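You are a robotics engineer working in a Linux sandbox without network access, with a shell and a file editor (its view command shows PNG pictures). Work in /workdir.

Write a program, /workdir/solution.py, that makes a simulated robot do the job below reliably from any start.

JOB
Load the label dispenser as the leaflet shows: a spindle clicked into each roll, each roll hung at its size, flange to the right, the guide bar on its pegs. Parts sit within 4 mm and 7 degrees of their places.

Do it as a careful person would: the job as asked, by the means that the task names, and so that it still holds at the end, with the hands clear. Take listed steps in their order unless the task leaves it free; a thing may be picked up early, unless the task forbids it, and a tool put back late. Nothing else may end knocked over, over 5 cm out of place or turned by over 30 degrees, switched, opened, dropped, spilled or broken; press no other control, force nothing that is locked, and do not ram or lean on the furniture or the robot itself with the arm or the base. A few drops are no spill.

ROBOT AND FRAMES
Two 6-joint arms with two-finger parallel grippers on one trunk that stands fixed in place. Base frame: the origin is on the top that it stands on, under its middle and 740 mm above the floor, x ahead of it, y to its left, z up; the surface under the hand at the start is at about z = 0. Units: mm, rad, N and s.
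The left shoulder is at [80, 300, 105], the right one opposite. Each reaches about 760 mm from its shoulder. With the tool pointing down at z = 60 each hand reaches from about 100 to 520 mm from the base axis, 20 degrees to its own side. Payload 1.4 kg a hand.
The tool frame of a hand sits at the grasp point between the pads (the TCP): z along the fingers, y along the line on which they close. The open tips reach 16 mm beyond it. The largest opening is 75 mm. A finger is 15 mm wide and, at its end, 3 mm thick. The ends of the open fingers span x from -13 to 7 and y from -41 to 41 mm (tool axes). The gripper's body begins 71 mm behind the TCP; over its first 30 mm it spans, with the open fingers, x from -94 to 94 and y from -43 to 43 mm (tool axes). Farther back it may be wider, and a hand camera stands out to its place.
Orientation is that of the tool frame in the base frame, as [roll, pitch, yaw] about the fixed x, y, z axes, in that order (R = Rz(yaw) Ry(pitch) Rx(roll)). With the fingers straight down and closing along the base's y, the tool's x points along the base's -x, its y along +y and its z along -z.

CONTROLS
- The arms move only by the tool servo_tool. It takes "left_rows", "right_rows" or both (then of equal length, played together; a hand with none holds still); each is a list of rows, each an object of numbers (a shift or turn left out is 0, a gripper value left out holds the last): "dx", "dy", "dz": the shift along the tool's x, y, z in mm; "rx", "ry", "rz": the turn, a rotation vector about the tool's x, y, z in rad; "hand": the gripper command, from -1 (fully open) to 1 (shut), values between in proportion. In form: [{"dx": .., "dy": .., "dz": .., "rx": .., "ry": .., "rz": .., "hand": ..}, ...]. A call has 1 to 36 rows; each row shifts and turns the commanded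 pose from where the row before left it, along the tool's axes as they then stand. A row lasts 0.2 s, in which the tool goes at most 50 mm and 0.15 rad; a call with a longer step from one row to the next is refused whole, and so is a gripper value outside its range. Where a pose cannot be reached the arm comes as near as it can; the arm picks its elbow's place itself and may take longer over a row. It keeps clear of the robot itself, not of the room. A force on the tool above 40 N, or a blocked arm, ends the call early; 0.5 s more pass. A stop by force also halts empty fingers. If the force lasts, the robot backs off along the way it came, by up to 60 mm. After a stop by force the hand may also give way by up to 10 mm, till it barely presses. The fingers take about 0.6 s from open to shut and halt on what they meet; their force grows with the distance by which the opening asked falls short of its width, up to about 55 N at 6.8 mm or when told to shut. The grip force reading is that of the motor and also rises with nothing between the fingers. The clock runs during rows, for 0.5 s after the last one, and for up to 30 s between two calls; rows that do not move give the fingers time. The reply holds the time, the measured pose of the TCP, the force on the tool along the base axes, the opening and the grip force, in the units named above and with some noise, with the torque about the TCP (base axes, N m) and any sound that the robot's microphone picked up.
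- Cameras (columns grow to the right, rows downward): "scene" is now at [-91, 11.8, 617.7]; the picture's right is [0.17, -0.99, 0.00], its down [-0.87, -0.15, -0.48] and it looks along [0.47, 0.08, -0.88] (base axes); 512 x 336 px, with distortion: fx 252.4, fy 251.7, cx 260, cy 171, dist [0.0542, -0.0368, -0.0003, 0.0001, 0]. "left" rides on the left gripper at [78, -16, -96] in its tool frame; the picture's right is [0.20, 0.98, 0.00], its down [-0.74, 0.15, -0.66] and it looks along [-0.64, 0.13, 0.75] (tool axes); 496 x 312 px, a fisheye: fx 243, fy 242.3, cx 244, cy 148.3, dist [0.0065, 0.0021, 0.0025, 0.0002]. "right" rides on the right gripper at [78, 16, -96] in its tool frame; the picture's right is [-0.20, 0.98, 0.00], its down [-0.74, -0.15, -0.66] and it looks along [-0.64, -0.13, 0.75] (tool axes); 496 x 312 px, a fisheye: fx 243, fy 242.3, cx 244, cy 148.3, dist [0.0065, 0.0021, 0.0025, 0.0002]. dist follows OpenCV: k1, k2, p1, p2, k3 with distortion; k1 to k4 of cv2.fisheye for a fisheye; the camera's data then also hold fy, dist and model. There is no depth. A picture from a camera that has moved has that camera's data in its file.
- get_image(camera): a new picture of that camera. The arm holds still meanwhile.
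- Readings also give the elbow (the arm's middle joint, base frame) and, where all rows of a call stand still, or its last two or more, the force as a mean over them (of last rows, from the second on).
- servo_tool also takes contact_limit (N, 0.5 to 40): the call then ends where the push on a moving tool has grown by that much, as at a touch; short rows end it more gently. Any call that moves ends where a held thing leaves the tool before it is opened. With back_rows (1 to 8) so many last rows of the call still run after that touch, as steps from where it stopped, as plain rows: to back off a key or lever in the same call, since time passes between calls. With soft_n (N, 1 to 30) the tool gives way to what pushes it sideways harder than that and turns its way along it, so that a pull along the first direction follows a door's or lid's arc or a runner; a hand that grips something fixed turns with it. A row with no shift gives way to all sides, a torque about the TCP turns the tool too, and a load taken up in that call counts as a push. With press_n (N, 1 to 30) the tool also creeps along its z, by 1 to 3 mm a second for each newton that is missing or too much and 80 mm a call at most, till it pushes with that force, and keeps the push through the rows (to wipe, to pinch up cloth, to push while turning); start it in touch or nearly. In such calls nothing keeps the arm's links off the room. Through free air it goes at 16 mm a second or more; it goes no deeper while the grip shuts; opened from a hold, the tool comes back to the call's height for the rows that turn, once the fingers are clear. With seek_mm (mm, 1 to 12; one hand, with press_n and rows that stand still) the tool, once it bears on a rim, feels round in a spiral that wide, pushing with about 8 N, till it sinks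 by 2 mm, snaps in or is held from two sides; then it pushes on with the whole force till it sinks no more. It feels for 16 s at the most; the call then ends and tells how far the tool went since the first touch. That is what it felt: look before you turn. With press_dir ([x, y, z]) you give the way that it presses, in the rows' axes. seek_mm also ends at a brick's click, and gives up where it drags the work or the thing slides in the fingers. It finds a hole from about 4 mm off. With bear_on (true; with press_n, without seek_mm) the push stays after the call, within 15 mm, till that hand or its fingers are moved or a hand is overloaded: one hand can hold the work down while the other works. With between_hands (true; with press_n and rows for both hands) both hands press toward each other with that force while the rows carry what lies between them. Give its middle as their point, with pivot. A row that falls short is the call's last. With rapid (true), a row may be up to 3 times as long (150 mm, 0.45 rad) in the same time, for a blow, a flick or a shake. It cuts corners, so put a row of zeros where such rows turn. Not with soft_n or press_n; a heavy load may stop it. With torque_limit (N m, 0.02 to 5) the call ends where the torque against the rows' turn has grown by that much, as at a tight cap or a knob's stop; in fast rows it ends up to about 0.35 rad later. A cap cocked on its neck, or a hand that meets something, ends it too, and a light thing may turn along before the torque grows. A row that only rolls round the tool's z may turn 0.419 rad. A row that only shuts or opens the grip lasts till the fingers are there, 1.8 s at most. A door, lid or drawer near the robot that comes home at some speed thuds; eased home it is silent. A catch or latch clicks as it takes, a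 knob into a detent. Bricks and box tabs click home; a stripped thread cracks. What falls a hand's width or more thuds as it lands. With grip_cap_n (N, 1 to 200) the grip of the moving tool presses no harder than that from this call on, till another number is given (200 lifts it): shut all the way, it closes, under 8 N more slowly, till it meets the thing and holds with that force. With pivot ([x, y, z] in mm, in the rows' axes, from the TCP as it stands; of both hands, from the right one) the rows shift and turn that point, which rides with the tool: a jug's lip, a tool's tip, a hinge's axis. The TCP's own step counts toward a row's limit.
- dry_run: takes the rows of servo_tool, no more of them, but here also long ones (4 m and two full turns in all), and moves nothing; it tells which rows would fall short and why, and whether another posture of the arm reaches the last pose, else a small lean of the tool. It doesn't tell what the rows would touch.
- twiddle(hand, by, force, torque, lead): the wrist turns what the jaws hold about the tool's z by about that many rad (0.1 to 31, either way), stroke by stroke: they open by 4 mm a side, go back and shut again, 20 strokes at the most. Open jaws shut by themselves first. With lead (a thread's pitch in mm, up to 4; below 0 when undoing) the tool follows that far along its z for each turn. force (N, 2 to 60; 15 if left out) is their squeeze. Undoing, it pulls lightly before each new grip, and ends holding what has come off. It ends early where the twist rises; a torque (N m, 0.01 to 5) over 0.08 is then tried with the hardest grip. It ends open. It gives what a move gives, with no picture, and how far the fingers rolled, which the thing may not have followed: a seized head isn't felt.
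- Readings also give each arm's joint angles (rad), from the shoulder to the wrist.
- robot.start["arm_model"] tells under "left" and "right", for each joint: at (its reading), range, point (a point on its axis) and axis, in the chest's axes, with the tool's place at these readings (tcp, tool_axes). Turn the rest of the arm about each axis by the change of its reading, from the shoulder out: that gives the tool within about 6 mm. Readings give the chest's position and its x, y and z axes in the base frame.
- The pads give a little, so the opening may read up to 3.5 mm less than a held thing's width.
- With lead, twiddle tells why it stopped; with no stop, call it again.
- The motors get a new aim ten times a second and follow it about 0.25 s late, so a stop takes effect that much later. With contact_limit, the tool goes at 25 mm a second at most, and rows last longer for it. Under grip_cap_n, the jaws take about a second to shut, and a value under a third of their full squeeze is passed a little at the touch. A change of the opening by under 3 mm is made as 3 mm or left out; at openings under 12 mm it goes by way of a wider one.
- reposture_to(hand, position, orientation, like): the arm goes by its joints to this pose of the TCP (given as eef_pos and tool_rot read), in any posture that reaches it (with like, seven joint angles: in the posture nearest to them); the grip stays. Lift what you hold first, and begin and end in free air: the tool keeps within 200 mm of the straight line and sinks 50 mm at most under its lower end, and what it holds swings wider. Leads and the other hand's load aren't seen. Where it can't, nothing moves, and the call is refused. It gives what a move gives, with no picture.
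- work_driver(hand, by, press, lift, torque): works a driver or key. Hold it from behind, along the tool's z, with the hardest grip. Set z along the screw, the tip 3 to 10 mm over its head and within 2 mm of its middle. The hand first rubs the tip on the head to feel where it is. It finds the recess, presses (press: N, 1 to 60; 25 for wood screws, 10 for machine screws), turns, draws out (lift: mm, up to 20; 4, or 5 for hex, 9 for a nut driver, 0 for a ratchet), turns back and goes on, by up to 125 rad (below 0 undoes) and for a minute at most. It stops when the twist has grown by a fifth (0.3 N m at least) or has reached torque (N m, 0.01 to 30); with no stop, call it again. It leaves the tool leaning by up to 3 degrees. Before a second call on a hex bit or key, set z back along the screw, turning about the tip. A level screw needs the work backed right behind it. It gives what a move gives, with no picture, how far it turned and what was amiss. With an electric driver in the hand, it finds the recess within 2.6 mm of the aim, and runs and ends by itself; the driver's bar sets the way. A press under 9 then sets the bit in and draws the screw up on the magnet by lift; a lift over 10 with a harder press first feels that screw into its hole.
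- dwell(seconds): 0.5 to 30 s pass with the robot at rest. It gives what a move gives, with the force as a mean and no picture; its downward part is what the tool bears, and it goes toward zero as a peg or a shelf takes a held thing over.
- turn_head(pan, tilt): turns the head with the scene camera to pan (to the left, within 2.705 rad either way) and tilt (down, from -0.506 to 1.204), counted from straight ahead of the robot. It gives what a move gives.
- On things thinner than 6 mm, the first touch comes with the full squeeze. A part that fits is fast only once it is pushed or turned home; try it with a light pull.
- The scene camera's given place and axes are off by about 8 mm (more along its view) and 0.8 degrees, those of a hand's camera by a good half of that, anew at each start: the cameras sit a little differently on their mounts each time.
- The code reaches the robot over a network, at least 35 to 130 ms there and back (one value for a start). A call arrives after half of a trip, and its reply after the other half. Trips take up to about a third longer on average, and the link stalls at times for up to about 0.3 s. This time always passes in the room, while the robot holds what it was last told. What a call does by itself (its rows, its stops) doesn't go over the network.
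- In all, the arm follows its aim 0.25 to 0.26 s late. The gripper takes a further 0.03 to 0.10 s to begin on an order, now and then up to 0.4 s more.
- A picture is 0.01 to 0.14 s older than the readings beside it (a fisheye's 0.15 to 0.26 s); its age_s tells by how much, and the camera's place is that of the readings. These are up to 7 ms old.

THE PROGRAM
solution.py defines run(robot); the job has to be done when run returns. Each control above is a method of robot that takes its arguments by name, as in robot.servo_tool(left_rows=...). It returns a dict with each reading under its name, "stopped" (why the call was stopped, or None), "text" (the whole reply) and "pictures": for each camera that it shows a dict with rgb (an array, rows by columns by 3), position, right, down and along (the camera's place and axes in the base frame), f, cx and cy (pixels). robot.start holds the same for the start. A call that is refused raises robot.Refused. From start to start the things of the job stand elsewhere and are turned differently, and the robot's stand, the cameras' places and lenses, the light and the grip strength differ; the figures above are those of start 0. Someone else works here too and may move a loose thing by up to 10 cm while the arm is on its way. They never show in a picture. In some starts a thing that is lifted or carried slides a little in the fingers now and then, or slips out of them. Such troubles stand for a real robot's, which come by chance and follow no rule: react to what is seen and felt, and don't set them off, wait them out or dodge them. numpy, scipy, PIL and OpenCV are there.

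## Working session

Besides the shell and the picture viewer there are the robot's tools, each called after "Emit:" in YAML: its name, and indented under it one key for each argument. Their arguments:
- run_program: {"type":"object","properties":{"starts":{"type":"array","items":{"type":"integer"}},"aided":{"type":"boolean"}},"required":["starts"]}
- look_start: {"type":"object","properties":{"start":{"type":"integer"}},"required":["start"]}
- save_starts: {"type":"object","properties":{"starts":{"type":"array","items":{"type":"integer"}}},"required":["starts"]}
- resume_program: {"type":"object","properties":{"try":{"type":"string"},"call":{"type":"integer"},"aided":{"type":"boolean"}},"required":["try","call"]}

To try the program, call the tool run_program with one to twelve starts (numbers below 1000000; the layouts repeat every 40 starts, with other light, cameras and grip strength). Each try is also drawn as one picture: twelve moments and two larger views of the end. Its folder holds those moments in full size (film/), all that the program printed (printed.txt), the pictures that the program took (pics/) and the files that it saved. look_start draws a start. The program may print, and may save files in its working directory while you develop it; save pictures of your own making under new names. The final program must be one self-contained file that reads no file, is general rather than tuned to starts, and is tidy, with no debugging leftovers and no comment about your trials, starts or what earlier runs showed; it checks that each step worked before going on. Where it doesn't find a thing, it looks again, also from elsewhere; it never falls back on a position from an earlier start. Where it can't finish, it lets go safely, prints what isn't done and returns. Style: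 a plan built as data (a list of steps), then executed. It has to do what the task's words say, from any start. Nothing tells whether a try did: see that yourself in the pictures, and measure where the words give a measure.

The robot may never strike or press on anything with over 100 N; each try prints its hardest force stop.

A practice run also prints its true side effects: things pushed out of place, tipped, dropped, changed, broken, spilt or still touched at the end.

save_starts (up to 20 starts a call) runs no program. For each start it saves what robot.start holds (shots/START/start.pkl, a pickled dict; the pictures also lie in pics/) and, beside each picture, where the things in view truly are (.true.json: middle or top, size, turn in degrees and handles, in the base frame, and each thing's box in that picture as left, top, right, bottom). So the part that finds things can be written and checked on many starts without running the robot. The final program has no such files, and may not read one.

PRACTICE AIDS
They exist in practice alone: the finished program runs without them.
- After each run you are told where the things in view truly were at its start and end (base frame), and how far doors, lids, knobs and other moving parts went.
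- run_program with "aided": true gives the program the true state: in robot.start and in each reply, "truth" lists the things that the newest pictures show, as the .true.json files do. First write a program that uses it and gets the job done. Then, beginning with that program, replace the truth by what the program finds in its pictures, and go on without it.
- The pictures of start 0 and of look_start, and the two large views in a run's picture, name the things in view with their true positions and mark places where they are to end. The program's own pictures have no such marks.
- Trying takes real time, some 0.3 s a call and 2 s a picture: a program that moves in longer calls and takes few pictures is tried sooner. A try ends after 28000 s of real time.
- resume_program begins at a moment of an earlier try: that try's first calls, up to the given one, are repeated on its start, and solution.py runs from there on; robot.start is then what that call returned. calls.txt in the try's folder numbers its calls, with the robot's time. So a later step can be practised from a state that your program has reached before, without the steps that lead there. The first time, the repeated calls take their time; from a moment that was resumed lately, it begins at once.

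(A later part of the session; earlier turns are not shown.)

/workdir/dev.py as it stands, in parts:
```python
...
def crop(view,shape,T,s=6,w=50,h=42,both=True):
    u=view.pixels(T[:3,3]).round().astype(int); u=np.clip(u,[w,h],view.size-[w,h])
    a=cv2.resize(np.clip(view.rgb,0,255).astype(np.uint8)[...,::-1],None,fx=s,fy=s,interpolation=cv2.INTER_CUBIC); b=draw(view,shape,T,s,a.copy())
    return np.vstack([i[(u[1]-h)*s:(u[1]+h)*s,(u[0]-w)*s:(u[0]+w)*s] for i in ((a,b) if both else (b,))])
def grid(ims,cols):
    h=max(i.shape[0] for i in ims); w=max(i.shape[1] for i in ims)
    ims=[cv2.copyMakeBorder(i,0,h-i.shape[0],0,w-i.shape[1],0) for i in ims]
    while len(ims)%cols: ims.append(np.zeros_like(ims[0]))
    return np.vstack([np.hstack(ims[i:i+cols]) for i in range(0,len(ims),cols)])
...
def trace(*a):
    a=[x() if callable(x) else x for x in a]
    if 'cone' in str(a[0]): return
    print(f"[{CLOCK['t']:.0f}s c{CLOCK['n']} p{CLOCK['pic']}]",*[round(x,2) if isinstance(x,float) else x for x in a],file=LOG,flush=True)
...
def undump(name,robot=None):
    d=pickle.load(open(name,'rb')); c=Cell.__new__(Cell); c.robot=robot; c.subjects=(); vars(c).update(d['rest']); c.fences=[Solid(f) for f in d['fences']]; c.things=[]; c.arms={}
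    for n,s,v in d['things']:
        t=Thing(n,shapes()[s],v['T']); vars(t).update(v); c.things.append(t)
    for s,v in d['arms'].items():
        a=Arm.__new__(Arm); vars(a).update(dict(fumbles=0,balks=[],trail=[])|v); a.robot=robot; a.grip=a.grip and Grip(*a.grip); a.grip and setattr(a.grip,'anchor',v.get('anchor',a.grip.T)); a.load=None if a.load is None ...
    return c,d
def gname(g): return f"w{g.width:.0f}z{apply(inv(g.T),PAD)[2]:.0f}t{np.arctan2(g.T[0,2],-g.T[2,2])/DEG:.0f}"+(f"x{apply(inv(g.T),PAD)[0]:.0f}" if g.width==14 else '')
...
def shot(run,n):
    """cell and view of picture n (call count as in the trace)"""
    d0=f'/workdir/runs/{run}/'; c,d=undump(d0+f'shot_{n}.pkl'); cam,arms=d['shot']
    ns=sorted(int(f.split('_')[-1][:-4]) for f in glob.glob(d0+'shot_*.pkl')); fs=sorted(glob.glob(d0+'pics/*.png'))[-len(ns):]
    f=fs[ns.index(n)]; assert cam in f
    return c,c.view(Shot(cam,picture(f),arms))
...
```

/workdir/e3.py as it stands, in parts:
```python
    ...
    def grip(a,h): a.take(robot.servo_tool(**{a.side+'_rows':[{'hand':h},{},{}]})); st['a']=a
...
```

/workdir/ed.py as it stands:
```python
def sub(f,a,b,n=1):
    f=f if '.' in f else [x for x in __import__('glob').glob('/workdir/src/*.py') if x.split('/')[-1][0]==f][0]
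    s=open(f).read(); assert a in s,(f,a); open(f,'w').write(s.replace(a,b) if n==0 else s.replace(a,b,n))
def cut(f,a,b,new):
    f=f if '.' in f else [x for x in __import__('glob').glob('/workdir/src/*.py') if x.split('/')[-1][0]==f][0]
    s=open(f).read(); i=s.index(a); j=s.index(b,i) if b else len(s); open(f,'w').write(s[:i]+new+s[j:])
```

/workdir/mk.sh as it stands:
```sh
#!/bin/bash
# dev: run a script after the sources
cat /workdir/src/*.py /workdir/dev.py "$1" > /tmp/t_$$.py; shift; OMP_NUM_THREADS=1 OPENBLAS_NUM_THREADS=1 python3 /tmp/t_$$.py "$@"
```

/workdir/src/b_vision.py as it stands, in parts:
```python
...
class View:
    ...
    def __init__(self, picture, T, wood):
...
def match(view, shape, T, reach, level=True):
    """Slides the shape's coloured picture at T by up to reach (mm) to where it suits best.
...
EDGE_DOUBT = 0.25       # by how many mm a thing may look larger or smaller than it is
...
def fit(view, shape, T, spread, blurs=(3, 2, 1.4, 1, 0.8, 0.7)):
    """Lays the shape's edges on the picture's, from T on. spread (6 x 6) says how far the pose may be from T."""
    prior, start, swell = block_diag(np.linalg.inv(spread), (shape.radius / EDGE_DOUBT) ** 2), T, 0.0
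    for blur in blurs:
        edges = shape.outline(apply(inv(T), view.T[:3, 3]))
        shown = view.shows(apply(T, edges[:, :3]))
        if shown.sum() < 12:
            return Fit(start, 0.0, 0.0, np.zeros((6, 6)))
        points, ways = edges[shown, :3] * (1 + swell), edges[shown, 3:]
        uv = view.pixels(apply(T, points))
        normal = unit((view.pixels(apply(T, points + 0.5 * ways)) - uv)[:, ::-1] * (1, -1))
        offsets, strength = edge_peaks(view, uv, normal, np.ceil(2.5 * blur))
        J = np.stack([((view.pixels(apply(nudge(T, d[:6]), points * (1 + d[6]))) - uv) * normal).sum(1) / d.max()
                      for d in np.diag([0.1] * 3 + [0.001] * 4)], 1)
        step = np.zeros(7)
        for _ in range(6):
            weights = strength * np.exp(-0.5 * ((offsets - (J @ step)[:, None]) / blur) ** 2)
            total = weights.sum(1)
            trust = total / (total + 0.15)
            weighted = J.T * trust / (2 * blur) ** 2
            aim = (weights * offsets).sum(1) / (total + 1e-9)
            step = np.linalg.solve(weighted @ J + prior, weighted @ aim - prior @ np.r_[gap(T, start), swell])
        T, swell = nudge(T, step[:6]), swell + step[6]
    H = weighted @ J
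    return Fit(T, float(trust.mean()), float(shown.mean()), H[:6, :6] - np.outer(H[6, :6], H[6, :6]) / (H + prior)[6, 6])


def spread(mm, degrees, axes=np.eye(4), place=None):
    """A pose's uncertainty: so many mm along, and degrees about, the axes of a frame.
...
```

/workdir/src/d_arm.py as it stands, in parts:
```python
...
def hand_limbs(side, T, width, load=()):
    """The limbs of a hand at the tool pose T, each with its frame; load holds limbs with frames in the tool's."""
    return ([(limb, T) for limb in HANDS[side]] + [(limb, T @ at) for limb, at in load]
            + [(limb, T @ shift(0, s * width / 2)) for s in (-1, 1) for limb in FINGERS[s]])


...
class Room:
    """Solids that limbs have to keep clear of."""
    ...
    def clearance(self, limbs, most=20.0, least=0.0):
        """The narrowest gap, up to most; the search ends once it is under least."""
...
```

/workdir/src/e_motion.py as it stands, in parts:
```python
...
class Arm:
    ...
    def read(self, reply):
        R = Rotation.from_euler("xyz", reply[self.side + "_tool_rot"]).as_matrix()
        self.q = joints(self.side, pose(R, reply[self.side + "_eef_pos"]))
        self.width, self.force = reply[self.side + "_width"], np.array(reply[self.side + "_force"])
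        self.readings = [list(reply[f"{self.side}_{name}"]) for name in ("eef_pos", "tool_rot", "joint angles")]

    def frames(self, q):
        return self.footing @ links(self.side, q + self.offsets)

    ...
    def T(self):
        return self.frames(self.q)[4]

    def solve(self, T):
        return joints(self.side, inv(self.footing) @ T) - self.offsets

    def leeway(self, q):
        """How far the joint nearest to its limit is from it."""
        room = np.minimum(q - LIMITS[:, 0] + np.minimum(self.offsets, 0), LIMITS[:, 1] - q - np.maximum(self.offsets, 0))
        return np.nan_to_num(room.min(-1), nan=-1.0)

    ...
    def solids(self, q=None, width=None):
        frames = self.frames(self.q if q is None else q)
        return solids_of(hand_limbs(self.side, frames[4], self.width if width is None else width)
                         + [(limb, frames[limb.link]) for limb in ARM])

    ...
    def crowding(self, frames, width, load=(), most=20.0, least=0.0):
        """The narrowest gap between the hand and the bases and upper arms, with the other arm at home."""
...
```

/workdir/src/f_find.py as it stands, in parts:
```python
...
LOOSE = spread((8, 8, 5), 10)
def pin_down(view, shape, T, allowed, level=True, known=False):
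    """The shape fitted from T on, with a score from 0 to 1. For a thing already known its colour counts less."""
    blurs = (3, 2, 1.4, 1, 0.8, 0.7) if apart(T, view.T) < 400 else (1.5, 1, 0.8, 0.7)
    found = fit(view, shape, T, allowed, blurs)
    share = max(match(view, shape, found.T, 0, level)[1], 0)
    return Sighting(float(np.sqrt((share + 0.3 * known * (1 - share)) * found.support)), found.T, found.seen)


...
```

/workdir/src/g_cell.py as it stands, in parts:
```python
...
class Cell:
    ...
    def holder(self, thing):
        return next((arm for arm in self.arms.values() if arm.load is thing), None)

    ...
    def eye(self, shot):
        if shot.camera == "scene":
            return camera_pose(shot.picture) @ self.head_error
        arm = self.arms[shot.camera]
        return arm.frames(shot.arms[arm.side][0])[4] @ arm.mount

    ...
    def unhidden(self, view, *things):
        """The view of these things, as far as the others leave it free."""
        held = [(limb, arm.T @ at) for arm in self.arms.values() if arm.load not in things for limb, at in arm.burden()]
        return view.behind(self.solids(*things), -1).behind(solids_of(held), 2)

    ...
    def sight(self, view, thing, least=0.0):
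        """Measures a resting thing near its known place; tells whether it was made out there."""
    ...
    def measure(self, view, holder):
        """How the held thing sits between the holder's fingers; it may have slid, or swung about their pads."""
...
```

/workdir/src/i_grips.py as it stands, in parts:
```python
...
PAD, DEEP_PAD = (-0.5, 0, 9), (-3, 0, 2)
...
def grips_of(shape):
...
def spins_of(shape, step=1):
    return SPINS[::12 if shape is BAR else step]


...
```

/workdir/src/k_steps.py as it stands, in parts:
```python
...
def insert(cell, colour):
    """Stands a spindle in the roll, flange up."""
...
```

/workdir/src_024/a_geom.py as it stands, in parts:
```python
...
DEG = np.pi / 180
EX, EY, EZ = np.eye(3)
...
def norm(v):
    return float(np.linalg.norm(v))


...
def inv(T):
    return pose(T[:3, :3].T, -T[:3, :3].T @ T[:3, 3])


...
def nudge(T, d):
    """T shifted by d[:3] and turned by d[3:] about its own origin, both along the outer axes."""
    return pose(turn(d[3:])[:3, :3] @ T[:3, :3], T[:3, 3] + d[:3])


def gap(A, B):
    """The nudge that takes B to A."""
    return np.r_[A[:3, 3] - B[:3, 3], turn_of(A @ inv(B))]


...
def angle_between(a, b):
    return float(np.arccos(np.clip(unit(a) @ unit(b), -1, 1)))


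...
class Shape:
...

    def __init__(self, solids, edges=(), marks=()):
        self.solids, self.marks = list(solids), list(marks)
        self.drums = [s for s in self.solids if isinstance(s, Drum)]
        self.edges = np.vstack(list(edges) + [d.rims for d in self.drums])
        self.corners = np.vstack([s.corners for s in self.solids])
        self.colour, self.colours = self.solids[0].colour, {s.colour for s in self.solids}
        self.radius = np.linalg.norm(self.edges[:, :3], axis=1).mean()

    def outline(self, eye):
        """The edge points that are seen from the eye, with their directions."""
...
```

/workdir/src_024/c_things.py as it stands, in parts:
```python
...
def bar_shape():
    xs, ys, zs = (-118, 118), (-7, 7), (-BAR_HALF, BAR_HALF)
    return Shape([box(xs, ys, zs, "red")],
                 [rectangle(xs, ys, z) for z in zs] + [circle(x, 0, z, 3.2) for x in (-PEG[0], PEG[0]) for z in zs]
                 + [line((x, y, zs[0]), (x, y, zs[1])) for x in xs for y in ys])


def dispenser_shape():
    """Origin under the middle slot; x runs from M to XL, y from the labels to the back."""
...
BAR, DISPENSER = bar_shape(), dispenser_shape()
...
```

View /workdir/v/a.png

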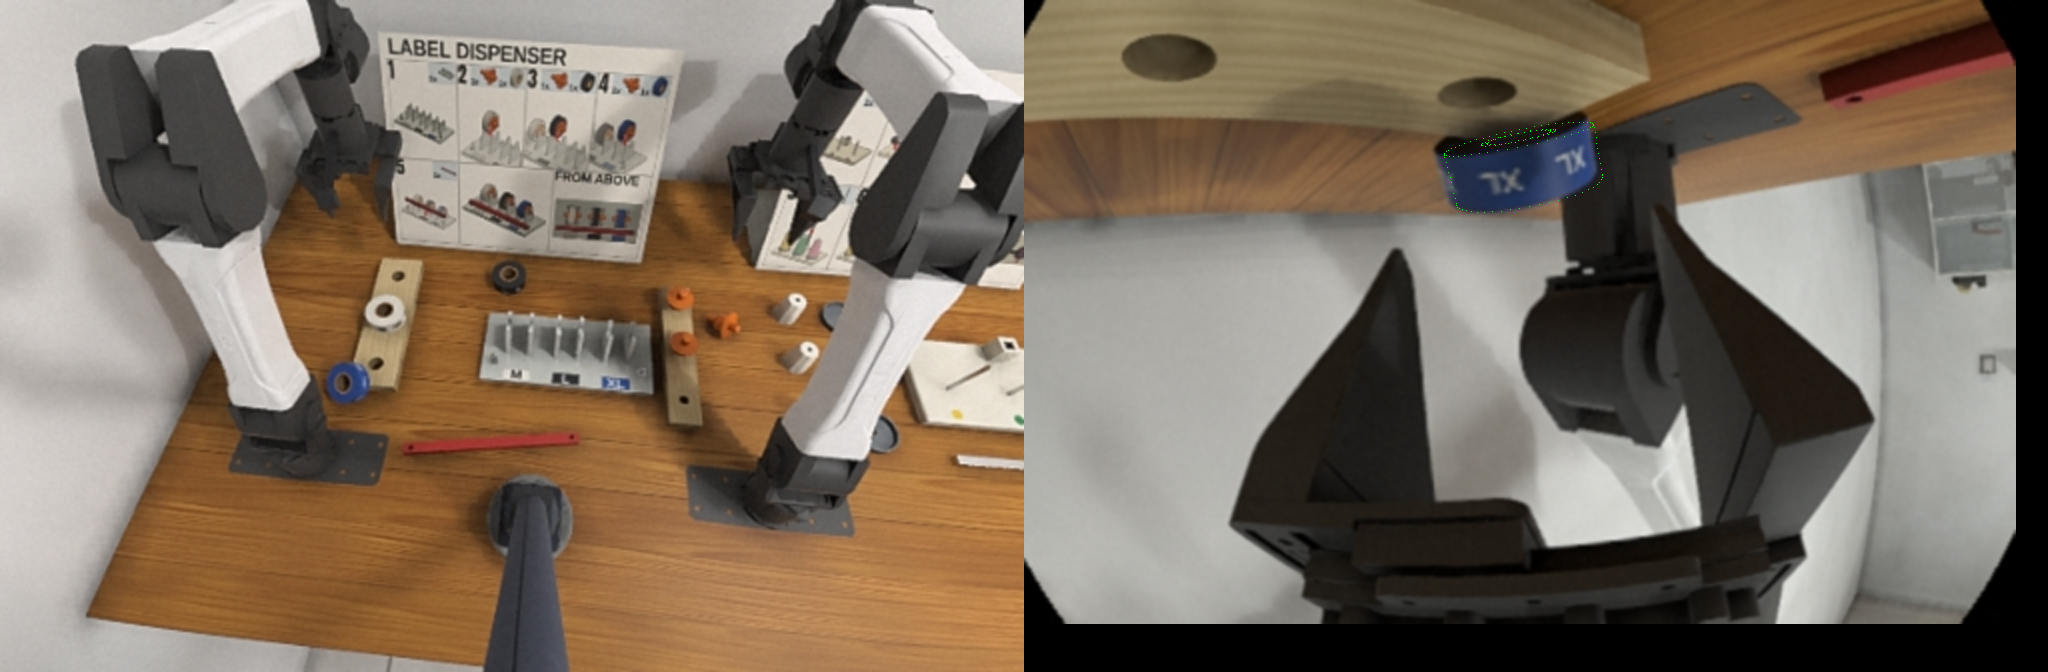

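```bash
cd /workdir && cat > t.py <<'E'
c,d=undump('runs/026_start5/shot_475.pkl')
v=shot('026_start5',475)[1]; roll=c['blue roll']; c.sight(v,roll); print(roll.T)
room=c.room(roll); own=Room(roll.solids())
R=Rotation.random(40000,random_state=1).as_matrix(); R=R[R[:,2,2]<-0.3]
for side,arm in c.arms.items():
    out=[]
    for pad in (PAD,DEEP_PAD,(0,0,14)):
        P=np.tile(np.eye(4),(len(R),1,1)); P[:,:3,:3]=R; P[:,:3,3]=roll.T[:3,3]-R@np.array(pad)
        q=arm.solve(P); lee=arm.leeway(q)
        for k in np.flatnonzero(lee>0.0):
            mis=abs(90-angle_between(R[k][:,1],roll.T[:3,2])/DEG)
            if mis>45: continue
            fr=arm.frames(q[k]); limbs=hand_limbs(side,fr[4],68)
            f=room.clearance(limbs,10,0)
            if f<1: continue
            cr=arm.crowding(fr,68,(),40,-50)
            out.append((cr,f,lee[k],mis,angle_between(R[k][:,2],-EZ)/DEG,pad[2],*R[k][:,2],*R[k][:,1]))
    out=np.array(sorted(out,reverse=True)); print(side,len(out))
    for lo,hi in ((0,5),(5,15),(15,30),(30,45)):
        print(out[(out[:,3]>=lo)&(out[:,3]<hi)][:4])
E
./mk.sh t.py
```

```text
[0s c0 p0]   sight blue roll 0.79 [156.48 270.37  23.67] 33 
[[  0.89   0.11  -0.44 156.48]
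 [  0.04   0.94   0.33 270.37]
 [  0.45  -0.31   0.84  23.67]
 [  0.     0.     0.     1.  ]]
left 3504
[[ 7.26  5.95  0.2   4.41 34.02 14.   -0.54  0.15 -0.83  0.38  0.92 -0.08]
 [ 6.33  2.43  0.19  4.75 39.02 14.   -0.41  0.48 -0.78  0.64  0.76  0.13]
 [ 5.59  5.58  0.2   2.   35.94 14.   -0.46  0.37 -0.81  0.59  0.8   0.03]
 [ 5.41  4.74  0.2   1.41 36.36 14.   -0.57 -0.15 -0.81  0.14  0.95 -0.27]]
[[11.96  1.89  0.18 13.79 37.41 14.   -0.61 -0.04 -0.79  0.05  1.   -0.08]
 [11.83  2.9   0.18 10.48 36.73 14.   -0.58  0.13 -0.8   0.26  0.97 -0.03]
 [ 9.57  2.78  0.2  11.65 33.69 14.   -0.54  0.11 -0.83  0.23  0.97 -0.02]
 [ 7.55  1.09  0.22 11.65 33.69  9.   -0.54  0.11 -0.83  0.23  0.97 -0.02]]
[[12.94  2.32  0.29 28.74 45.12 14.   -0.25 -0.66 -0.71 -0.91  0.41 -0.06]
 [11.36  1.73  0.32 28.81 20.09 14.   -0.21 -0.27 -0.94  0.83  0.45 -0.32]
 [ 9.76  3.15  0.31 28.69 22.31 14.   -0.23 -0.3  -0.93  0.79  0.5  -0.36]
 [ 9.69  1.33  0.33 28.69 22.31  9.   -0.23 -0.3  -0.93  0.79  0.5  -0.36]]
[[16.24  1.59  0.26 35.03 28.89 14.   -0.28 -0.39 -0.88  0.79  0.43 -0.44]
 [15.63  3.83  0.28 32.84 31.87 14.   -0.17 -0.5  -0.85  0.77  0.47 -0.43]
 [15.21  2.4   0.25 36.83 34.33 14.   -0.23 -0.52 -0.83  0.78  0.41 -0.47]
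 [14.34  3.15  0.29 30.28 32.54 14.   -0.14 -0.52 -0.84  0.7   0.55 -0.45]]
right 353
[[23.44  2.43  0.05  4.75 39.02 14.   -0.41  0.48 -0.78  0.64  0.76  0.13]
 [21.92  5.58  0.14  2.   35.94 14.   -0.46  0.37 -0.81  0.59  0.8   0.03]
 [21.56  2.9   0.35  1.8  51.57 14.   -0.6   0.5  -0.62 -0.64 -0.77  0.  ]
 [19.06  2.2   0.13  2.   35.94  9.   -0.46  0.37 -0.81  0.59  0.8   0.03]]
[[20.63  2.04  0.09  6.51 38.17 14.   -0.4   0.47 -0.79  0.62  0.77  0.15]
 [19.26  1.32  0.42  7.43 50.96 14.   -0.59  0.5  -0.63 -0.56 -0.82 -0.12]
 [15.28  6.34  0.51  8.   46.99  9.   -0.51  0.53 -0.68 -0.59 -0.79 -0.17]
 [15.22  7.35  0.52  8.   46.99 14.   -0.51  0.53 -0.68 -0.59 -0.79 -0.17]]
[[17.69  2.    0.01 17.35 50.18  9.   -0.6   0.47 -0.64 -0.74 -0.64  0.22]
 [17.3   1.62  0.55 21.66 45.91 14.   -0.51  0.5  -0.7  -0.41 -0.86 -0.32]
 [16.88  1.51  0.95 15.71 50.95 14.   -0.39  0.67 -0.63 -0.61 -0.7  -0.37]
 [15.2   3.68  0.71 19.42 45.39 14.   -0.43  0.57 -0.7  -0.49 -0.8  -0.34]]
[[-17.08   1.45   0.8   30.66  35.6   14.    -0.1    0.57  -0.81  -0.38  -0.78  -0.5 ]
 [-20.66   1.14   0.8   31.62  35.27  14.    -0.06   0.57  -0.82  -0.37  -0.77  -0.52]
 [-38.05   1.03   0.76  38.46  34.4   14.     0.19   0.53  -0.83  -0.25  -0.79  -0.56]
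 [-38.29   1.72   0.68  33.01  32.65  14.     0.16   0.52  -0.84  -0.36  -0.77  -0.54]]
```

```bash
cd /workdir && cat > t.py <<'E'
ims=[]
good=None
c,v=shot('026_start5',475); c.sight(v,c['blue roll']); good=c['blue roll'].T
for n in (414,417,445,448,482):
    c,v=shot('026_start5',n); roll=c['blue roll']; vv=c.unhidden(v,roll); sh=roll.shape
    for st,al in ((good,LOOSE),(good,spread(1.5,1.2)),(match(vv,sh,good,14)[2],spread(3,1.2)),(match(vv,sh,good,14,False)[2],spread(3,1.2))):
        s=pin_down(vv,sh,st,al,known=True); f=fit(vv,sh,s.T,spread(.01,.01),(0.7,))
        print(n,round(s.score,2),round(f.support,2),round(match(vv,sh,s.T,0)[1],2),gap(s.T,good)*[1,1,1,57,57,57])
        ims.append(crop(vv,sh,s.T,2,70,50,False))
cv2.imwrite('v/a.png',grid(ims,4))
E
./mk.sh t.py
```

```text
[0s c0 p0]   sight blue roll 0.79 [156.48 270.37  23.67] 33 
414 0.5 0.52 0.25 [-2.63 -0.78 -1.8   2.05  2.82  0.01]
414 0.48 0.52 0.22 [-1.73 -1.66 -1.79  0.62  0.88 -0.02]
414 0.78 0.7 0.81 [-10.86   6.92   2.79   4.82   4.94   0.56]
414 0.77 0.69 0.79 [-6.62  2.16  5.45  4.95  5.17  0.55]
417 0.74 0.83 0.51 [-2.37  1.11  3.01  1.36  0.18  0.64]
417 0.73 0.82 0.5 [-1.68  0.37  3.09  0.88 -0.15  0.52]
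417 0.76 0.82 0.57 [-5.72  5.06  1.4   0.96 -0.07  0.53]
417 0.73 0.83 0.51 [-2.05  0.76  3.04  1.03  0.03  0.53]
445 0.48 0.51 0.23 [-3.51 -0.14 -1.54  2.9   3.81  0.  ]
445 0.44 0.51 0.13 [-1.82 -1.87 -1.85  0.02  0.8  -0.3 ]
445 0.69 0.65 0.62 [-8.56  4.75  0.78  0.78 -0.41  0.56]
445 0.67 0.67 0.53 [-4.72  0.38  2.93  0.87 -0.37  0.6 ]
448 0.66 0.74 0.41 [-2.59  0.94  2.85  1.04  0.04  0.56]
448 0.65 0.74 0.38 [-1.87  0.17  2.98  0.69 -0.14  0.42]
448 0.67 0.73 0.44 [-5.46  4.33  1.63  0.77 -0.09  0.43]
448 0.65 0.74 0.39 [-2.25  0.56  2.92  0.83 -0.01  0.44]
482 0.65 0.74 0.38 [-2.52  1.11  2.98  1.3   0.22  0.61]
482 0.65 0.76 0.38 [-1.81  0.28  3.12  0.92  0.04  0.46]
482 0.69 0.75 0.48 [-6.12  5.62  1.39  0.88 -0.04  0.48]
482 0.64 0.74 0.37 [-2.17  0.71  3.03  1.02  0.07  0.5 ]
```

View /workdir/v/a.png

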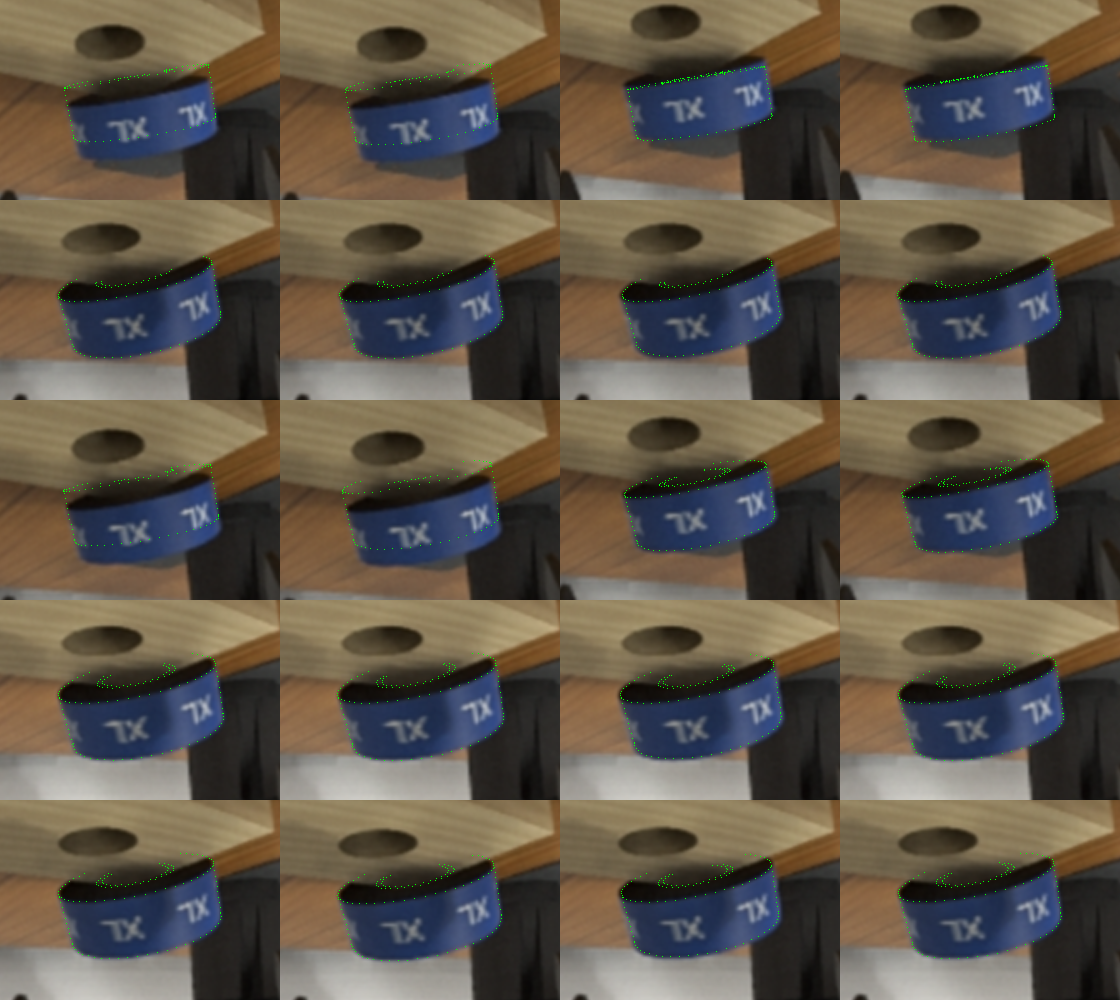

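```bash
cd /workdir && grep -v -e "^\[.*\] \(left\|right\|scene\) " runs/026_start14/trace.txt | cut -c1-150 | sed -n '/c706/,$p' | head -40; cat > t.py <<'E'
c,d=undump('runs/026_start14/cell_721.pkl'); bar=c['guide bar']; print(bar.T,[ (a.load,a.width) for a in c.arms.values()])
room=c.room(bar)
for g in grips_of(BAR)[::5]:
    for arm in c.arms.values():
        P=bar.T@spins_of(BAR)@inv(g.T); q=arm.solve(P)
        print(gname(g),arm.side,arm.leeway(q),[round(arm.clearance(x,room,g.opening,(),10,-99),1) for x in q if np.isfinite(x).all()])
E
./mk.sh t.py | head -50
```

```text
[1222s c706 p665] TROUBLE the guide bar stops 17 mm above its place
[1230s c711 p711] == put the guide bar on its pegs
[1240s c714 p711]    lower [ 0.03  0.19 12.51] [0.8 0.7 1.3]
[1242s c715 p711]    lower [0.25 0.67 2.41] [ 0.1 -0.3  1.2]
[1243s c716 p711]    lower [ 0.21  0.96 -1.99] [ 0.4 -0.5  1.3]
[1250s c721 p721]   sight dispenser 0.71 [290.76 -81.24   0.57] 0 err [ 2.1 -0.4  0.5] t0
[1250s c721 p721]   sight guide bar 0.66 [ 173.06 -108.15    5.19] 0 err [ 2.1 -0.1 -0.8] t0
[1250s c721 p721] == put the guide bar on its pegs
[1250s c721 p721] guide bar NOWAY
[1250s c721 p721] TROUBLE no grip serves to move the guide bar
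[1261s c727 p727]   sight guide bar 0.8 [ 169.65 -106.77    6.03] 0 err [-1.3  1.2  0. ] t0
[1261s c727 p727] == put the guide bar on its pegs
[1269s c730 p730]   sight dispenser 0.73 [288.91 -79.     0.6 ] 0 err [0.3 1.7 0.6] t0
[1269s c730 p730]   sight guide bar 0.82 [ 171.46 -106.67    5.07] 0 err [ 0.5  1.3 -0.9] t0
[1269s c730 p730] == put the guide bar on its pegs
[1269s c730 p730] guide bar NOWAY
[1269s c730 p730] TROUBLE no grip serves to move the guide bar
[1279s c736 p736]   sight guide bar 0.8 [ 169.68 -106.7     6.05] 0 err [-1.3  1.3  0. ] t0
[[   0.1    -1.      0.    173.06]
 [   1.      0.1    -0.   -108.15]
 [  -0.      0.      1.      5.19]
 [   0.      0.      0.      1.  ]] [(None, 18.6), (None, 21.4)]
w14z5t-22x-109 left [-1.    0.93] [np.float64(1.0)]
w14z5t-22x-109 right [ 0.36 -0.88] [np.float64(-2.7), np.float64(1.0)]
w14z3t10x110 left [-0.47 -1.  ] [np.float64(1.0)]
w14z3t10x110 right [0.34 0.29] [np.float64(1.0), np.float64(-15.9)]
w14z4t15x105 left [-0.46 -1.  ] [np.float64(1.0)]
w14z4t15x105 right [0.24 0.28] [np.float64(1.0), np.float64(-15.9)]
w14z4t45x74 left [-0.53 -1.  ] [np.float64(-12.3)]
w14z4t45x74 right [-0.25  0.14] [np.float64(-12.3), np.float64(-14.7)]
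w14z6t-30x66 left [-0.73  0.98] [np.float64(1.0), np.float64(1.0)]
w14z6t-30x66 right [ 0.6  -0.72] [np.float64(1.0), np.float64(1.0)]
w14z3t0x36 left [-0.63  0.08] [np.float64(1.0), np.float64(1.0)]
w14z3t0x36 right [ 0.63 -0.49] [np.float64(1.0), np.float64(1.0)]
w14z4t30x5 left [-0.63 -1.  ] [np.float64(1.0)]
w14z4t30x5 right [ 0.2  -0.29] [np.float64(1.0), np.float64(1.0)]
w14z6t-45x-4 left [-1.    0.88] [np.float64(1.0)]
w14z6t-45x-4 right [ 0.23 -0.91] [np.float64(-1.7), np.float64(1.0)]
w14z5t-15x-34 left [-0.74  0.75] [np.float64(1.0), np.float64(1.0)]
w14z5t-15x-34 right [ 0.54 -0.77] [np.float64(1.0), np.float64(1.0)]
w14z4t15x-65 left [-0.71  0.09] [np.float64(1.0), np.float64(1.0)]
w14z4t15x-65 right [ 0.48 -0.68] [np.float64(1.0), np.float64(1.0)]
w14z4t45x-96 left [-0.79 -1.  ] [np.float64(-12.3)]
w14z4t45x-96 right [ 0.23 -0.72] [np.float64(-12.3), np.float64(-12.3)]
w14z6t-30x-104 left [-1.    0.81] [np.float64(1.0)]
w14z6t-30x-104 right [ 0.33 -0.9 ] [np.float64(-3.5), np.float64(1.0)]
```

```bash
cd /workdir && cp -r src src_026 && cat > t.py <<'E'
import re
for run in ('026_start2','026_start11','026_start12','026_start14','026_start7','026_start8','026_start13','023_start1','023_start9','023_start10'):
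    L=open(f'runs/{run}/trace.txt').read(); L=L[L.index('== put the guide bar'):]
    n=0
    for m in re.finditer(r'p(\d+)\]   in hand ([\d.]+) \[(.*?)\] err \[(.*?)\]',L):
        try: c,v=shot(run,int(m[1]))
        except Exception as e: print(e); continue
        a=c.holder(c['guide bar'])
        if not a: continue
        n+=1
        if n>4: break
        old=np.array(m[3].split(),float); e=np.array(m[4].split(),float)
        anchor=a.grip.anchor; Told=a.T@nudge(anchor,old/[1,1,1,57,57,57]); true_=Told[:3,3]-e
        _t=trace; trace=lambda *a:None
        c.measure(v,a); trace=_t
        T=a.T@a.grip.T; end=np.sign(inv(a.grip.T)[0,3]); h=(end*108,0,-6)
        print(run,m[1],gname(a.grip),'old',old,'new',gap(a.grip.T,anchor)*[1,1,1,57,57,57],'err old',(e@T[:3,:3]).round(1),'new',((T[:3,3]-true_)@T[:3,:3]).round(1))
E
python3 - <<'E'
import sys; sys.path.insert(0,'/workdir')
from ed import *
sub('a','''    def __init__(self, solids, edges=(), marks=()):''','''    def __init__(self, solids, edges=(), marks=(), girth=None):''')
sub('a','''        self.radius = np.linalg.norm(self.edges[:, :3], axis=1).mean()
''','''        self.radius = np.linalg.norm(self.edges[:, :3], axis=1).mean()
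        self.stretch = 1 / np.array(girth or [self.radius] * 3)       # along each axis, as its edges move out by 1 mm
''')
sub('b','(shape.radius / EDGE_DOUBT) ** 2), T, 0.0','EDGE_DOUBT ** -2), T, 0.0')
sub('b','edges[shown, :3] * (1 + swell)','edges[shown, :3] * (1 + swell * shape.stretch)')
sub('b','''points * (1 + d[6]))) - uv) * normal).sum(1) / d.max()
                      for d in np.diag([0.1] * 3 + [0.001] * 4)], 1)''','''points * (1 + d[6] * shape.stretch))) - uv) * normal).sum(1)
                      / d.max() for d in np.diag([0.1] * 3 + [0.001] * 3 + [0.05])], 1)''')
sub('c','''for x in xs for y in ys])


def dispenser''','''for x in xs for y in ys], girth=(118, 7, 7))


def dispenser''')
E
./mk.sh t.py
```

```text
026_start2 516 w14z3t-0x108 old [-1.32  2.26  1.79 -1.9  -0.15  0.34] new [-0.68  2.03  0.08 -1.82  0.26  0.31] err old [ 2.7  2.1 -1.6] new [2.1 1.9 0.1]
026_start2 519 w14z3t1x108 old [-2.25  2.84  4.88 -2.23 -1.22  0.48] new [-0.74  2.32  1.41 -2.04 -0.5   0.4 ] err old [ 3.5  0.6 -5.1] new [ 2.   0.2 -1.6]
026_start2 522 w14z5t1x106 old [ 0.84  2.4  -1.66  0.27  0.4   0.61] new [-0.01  2.82 -0.12 -0.57  0.09  0.66] err old [ 0.   2.2 -2.2] new [ 0.8  2.6 -3.8]
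026_start2 526 w14z6t1x106 old [-1.04  3.14  1.73 -2.25 -0.35  0.53] new [-0.52  2.94  0.43 -2.12 -0.07  0.5 ] err old [ 4.9  1.7 -6.2] new [ 4.4  1.5 -4.8]
026_start11 490 w14z4t10x110 old [-0.44  1.15  2.11 -1.63 -0.54  0.06] new [ 0.16  0.98  0.79 -1.56 -0.27  0.05] err old [ 1.4  1.2 -2.3] new [ 1.1  1.  -0.8]
026_start11 493 w14z4t10x110 old [-1.03  1.34  3.43 -1.76 -0.78  0.06] new [-0.11  1.09  1.38 -1.62 -0.4   0.07] err old [-0.   1.9 -3.9] new [-0.5  1.7 -1.7]
026_start11 496 w14z4t10x110 old [ 0.27  0.71  1.05  0.77 -0.3   0.49] new [ 0.53  0.63  0.49  0.8  -0.19  0.47] err old [ 0.8  1.  -0.1] new [0.7 1.  0.5]
026_start11 500 w14z4t10x110 old [-1.15  1.34  3.48 -1.78 -0.79  0.04] new [-0.08  1.02  1.12 -1.64 -0.35  0.03] err old [ 1.6  0.5 -3.6] new [ 1.   0.3 -1.1]
026_start12 569 w14z3t10x111 old [ 0.25 -1.01  1.39 -0.3  -0.29 -0.43] new [ 0.98 -0.85 -0.    0.43 -0.12 -0.18] err old [ 1.6 -0.8 -2.3] new [ 1.1 -0.7 -0.8]
026_start12 572 w14z4t10x110 old [-1.49 -1.23  3.38  1.62 -0.73  0.17] new [-0.13 -0.8   0.88  1.41 -0.3   0.23] err old [ 3.8 -0.1 -4.8] new [ 2.9  0.3 -2.1]
026_start12 575 w14z3t10x110 old [ 0.77 -0.72 -0.03  1.12  0.03  0.  ] new [ 0.75 -0.71  0.05  1.13  0.01  0.01] err old [0.2 1.9 0.3] new [0.2 1.9 0.2]
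026_start12 579 w14z4t10x110 old [-1.03 -1.29  3.55  1.73 -0.97  0.08] new [-0.02 -0.91  1.18  1.52 -0.4   0.14] err old [ 2.4 -1.6 -4.8] new [ 1.8 -1.3 -2.2]
026_start14 463 w14z3t0x107 old [-1.54 -0.5   1.19  0.42 -0.42 -0.1 ] new [-1.31 -0.3   0.08  0.29 -0.07 -0.06] err old [-0.3  0.3 -0.2] new [-0.6  0.5  0.9]
026_start14 466 w14z3t0x107 old [-1.67 -0.48  0.94  0.19 -0.23 -0.11] new [-1.36 -0.27  0.1   0.22 -0.03 -0.04] err old [-0.8  0.  -1.8] new [-1.1  0.2 -1. ]
026_start14 469 w14z3t0x107 old [-0.88 -0.32 -0.14  0.06 -0.12 -0.16] new [-1.16 -0.37  0.19  0.06 -0.11 -0.14] err old [-2.1 -0.2  0.5] new [-1.8 -0.3  0.2]
026_start14 473 w14z3t0x107 old [-1.13 -0.4   0.19 -0.13 -0.22 -0.14] new [-1.09 -0.39  0.1  -0.14 -0.21 -0.15] err old [-1.1 -0.7 -0.3] new [-1.1 -0.7 -0.2]
026_start7 432 w14z5t-30x-111 old [-1.08  0.26 -0.41 -0.05 -0.32 -0.06] new [-0.94  0.28 -0.67 -0.05 -0.34 -0.08] err old [ 0.3 -0.2 -0.9] new [ 0.  -0.2 -0.7]
026_start7 435 w14z5t-30x-111 old [-1.2   0.43  0.17  0.05 -0.16 -0.16] new [-0.83  0.38 -0.41 -0.04 -0.17 -0.18] err old [ 0.8  0.7 -1.1] new [ 0.2  0.6 -0.8]
026_start7 438 w14z5t-30x-110 old [-0.53  0.2  -0.43 -0.02 -0.06 -0.03] new [-0.53  0.19 -0.43 -0.02 -0.06 -0.03] err old [ 0.6 -0.5 -0.8] new [ 0.6 -0.5 -0.8]
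026_start8 504 w14z2t-0x108 old [-0.7  -0.07 -1.04 -0.96  0.44 -0.25] new [-0.55 -0.03 -1.34 -0.83  0.44 -0.17] err old [-2.5 -1.6  1.4] new [-2.7 -1.6  1.7]
026_start8 507 w14z2t-1x108 old [-0.61  0.23 -0.67 -1.64  0.37 -0.16] new [-0.31  0.13 -1.52 -1.62  0.56 -0.16] err old [-1.1 -1.1  0.3] new [-1.4 -1.2  1.2]
026_start8 510 w14z2t-0x109 old [ 0.34 -0.57 -2.18 -0.37  0.55 -0.39] new [ 0.48 -0.21 -1.99 -1.32  0.47  0.05] err old [-1.8 -0.6  2. ] new [-1.9 -0.3  1.8]
026_start8 514 w14z3t0x108 old [-1.89  0.21  3.12 -1.77 -0.71 -0.18] new [-0.98 -0.15  0.6  -1.62 -0.14 -0.25] err old [ 1.5 -2.6  3.7] new [ 0.6 -2.9  6.3]
026_start13 466 w14z6t-15x-34 old [ 0.92  0.31  0.49 -0.24 -0.   -0.27] new [ 0.85  0.38  0.85 -0.24 -0.05 -0.25] err old [ 2.4  0.  -2. ] new [ 2.5  0.1 -2.3]
026_start13 471 w14z5t-16x-33 old [ 1.3   0.1   0.74 -0.48  0.59 -0.09] new [ 1.26  0.15  1.02 -0.49  0.55 -0.07] err old [ 1.1  1.9 -4.1] new [ 1.2  2.  -4.3]
026_start13 482 w14z5t-30x-110 old [-0.42 -0.44 -1.28 -0.15 -0.06  0.33] new [-0.65 -0.41 -0.85 -0.17 -0.04  0.3 ] err old [ 2.8 -0.2 -3. ] new [ 3.2 -0.2 -3.2]
026_start13 486 w14z4t-30x-109 old [ 1.   -0.5  -2.48 -0.04  0.23  0.35] new [ 0.27 -0.37 -1.4  -0.12  0.18  0.26] err old [ 1.6 -0.4 -1.4] new [ 2.8 -0.3 -1.9]
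023_start1 502 w14z3t-1x109 old [-0.37  0.5  -0.97 -1.11  1.1  -0.13] new [ 0.09  0.53 -0.74 -1.03  0.57 -0.07] err old [-3.2  0.8  1.1] new [-3.6  0.8  0.9]
023_start1 505 w14z4t-1x108 old [-1.26  0.7   4.1  -1.31 -1.15  0.04] new [-0.3   0.27  1.   -1.28 -0.29 -0.06] err old [ 5.5  1.7 -4.1] new [ 4.4  1.4 -1. ]
023_start1 508 w14z6t0x107 old [ 0.13  0.15  0.48 -0.78 -0.4   0.08] new [ 0.08  0.11  0.08 -0.76 -0.15  0.06] err old [ 4.1  2.  -4.2] new [ 4.2  2.  -3.8]
023_start9 579 w14z4t20x111 old [-0.78 -0.39  1.39  1.29 -0.51  0.1 ] new [-0.08 -0.24  0.04  1.27 -0.11  0.11] err old [ 0.1 -0.9 -1.7] new [-0.1 -0.8 -0.2]
023_start9 582 w14z4t21x111 old [-0.5  -0.25  1.41  0.83 -0.89  0.21] new [ 0.09 -0.08  0.03  0.8  -0.22  0.27] err old [-0.2 -0.5 -4.8] new [-0.3 -0.4 -3.3]
023_start9 585 w14z4t21x111 old [ 0.55  0.13 -0.69  0.49 -0.16  0.26] new [ 0.31  0.08 -0.44  0.49 -0.04  0.27] err old [-0.1 -0.7 -3.1] new [-0.  -0.7 -3.4]
023_start10 432 w14z2t-0x108 old [-0.36  0.   -1.    0.93  0.51  0.1 ] new [-0.08  0.   -0.96  0.93  0.27  0.08] err old [-0.7  2.8  0.3] new [-1.   2.8  0.3]
023_start10 435 w14z2t-0x108 old [-1.   -0.16  2.67  0.59 -0.88  0.09] new [-0.05  0.09  0.12  0.59 -0.26  0.13] err old [ 4.   0.2 -4.2] new [ 3.   0.4 -1.7]
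023_start10 438 w14z4t0x107 old [ 0.03 -0.07 -0.33  0.33  0.29 -0.04] new [ 0.14 -0.07 -0.25  0.33  0.15 -0.05] err old [ 3.9  0.  -3.2] new [ 3.8  0.  -3.3]
```

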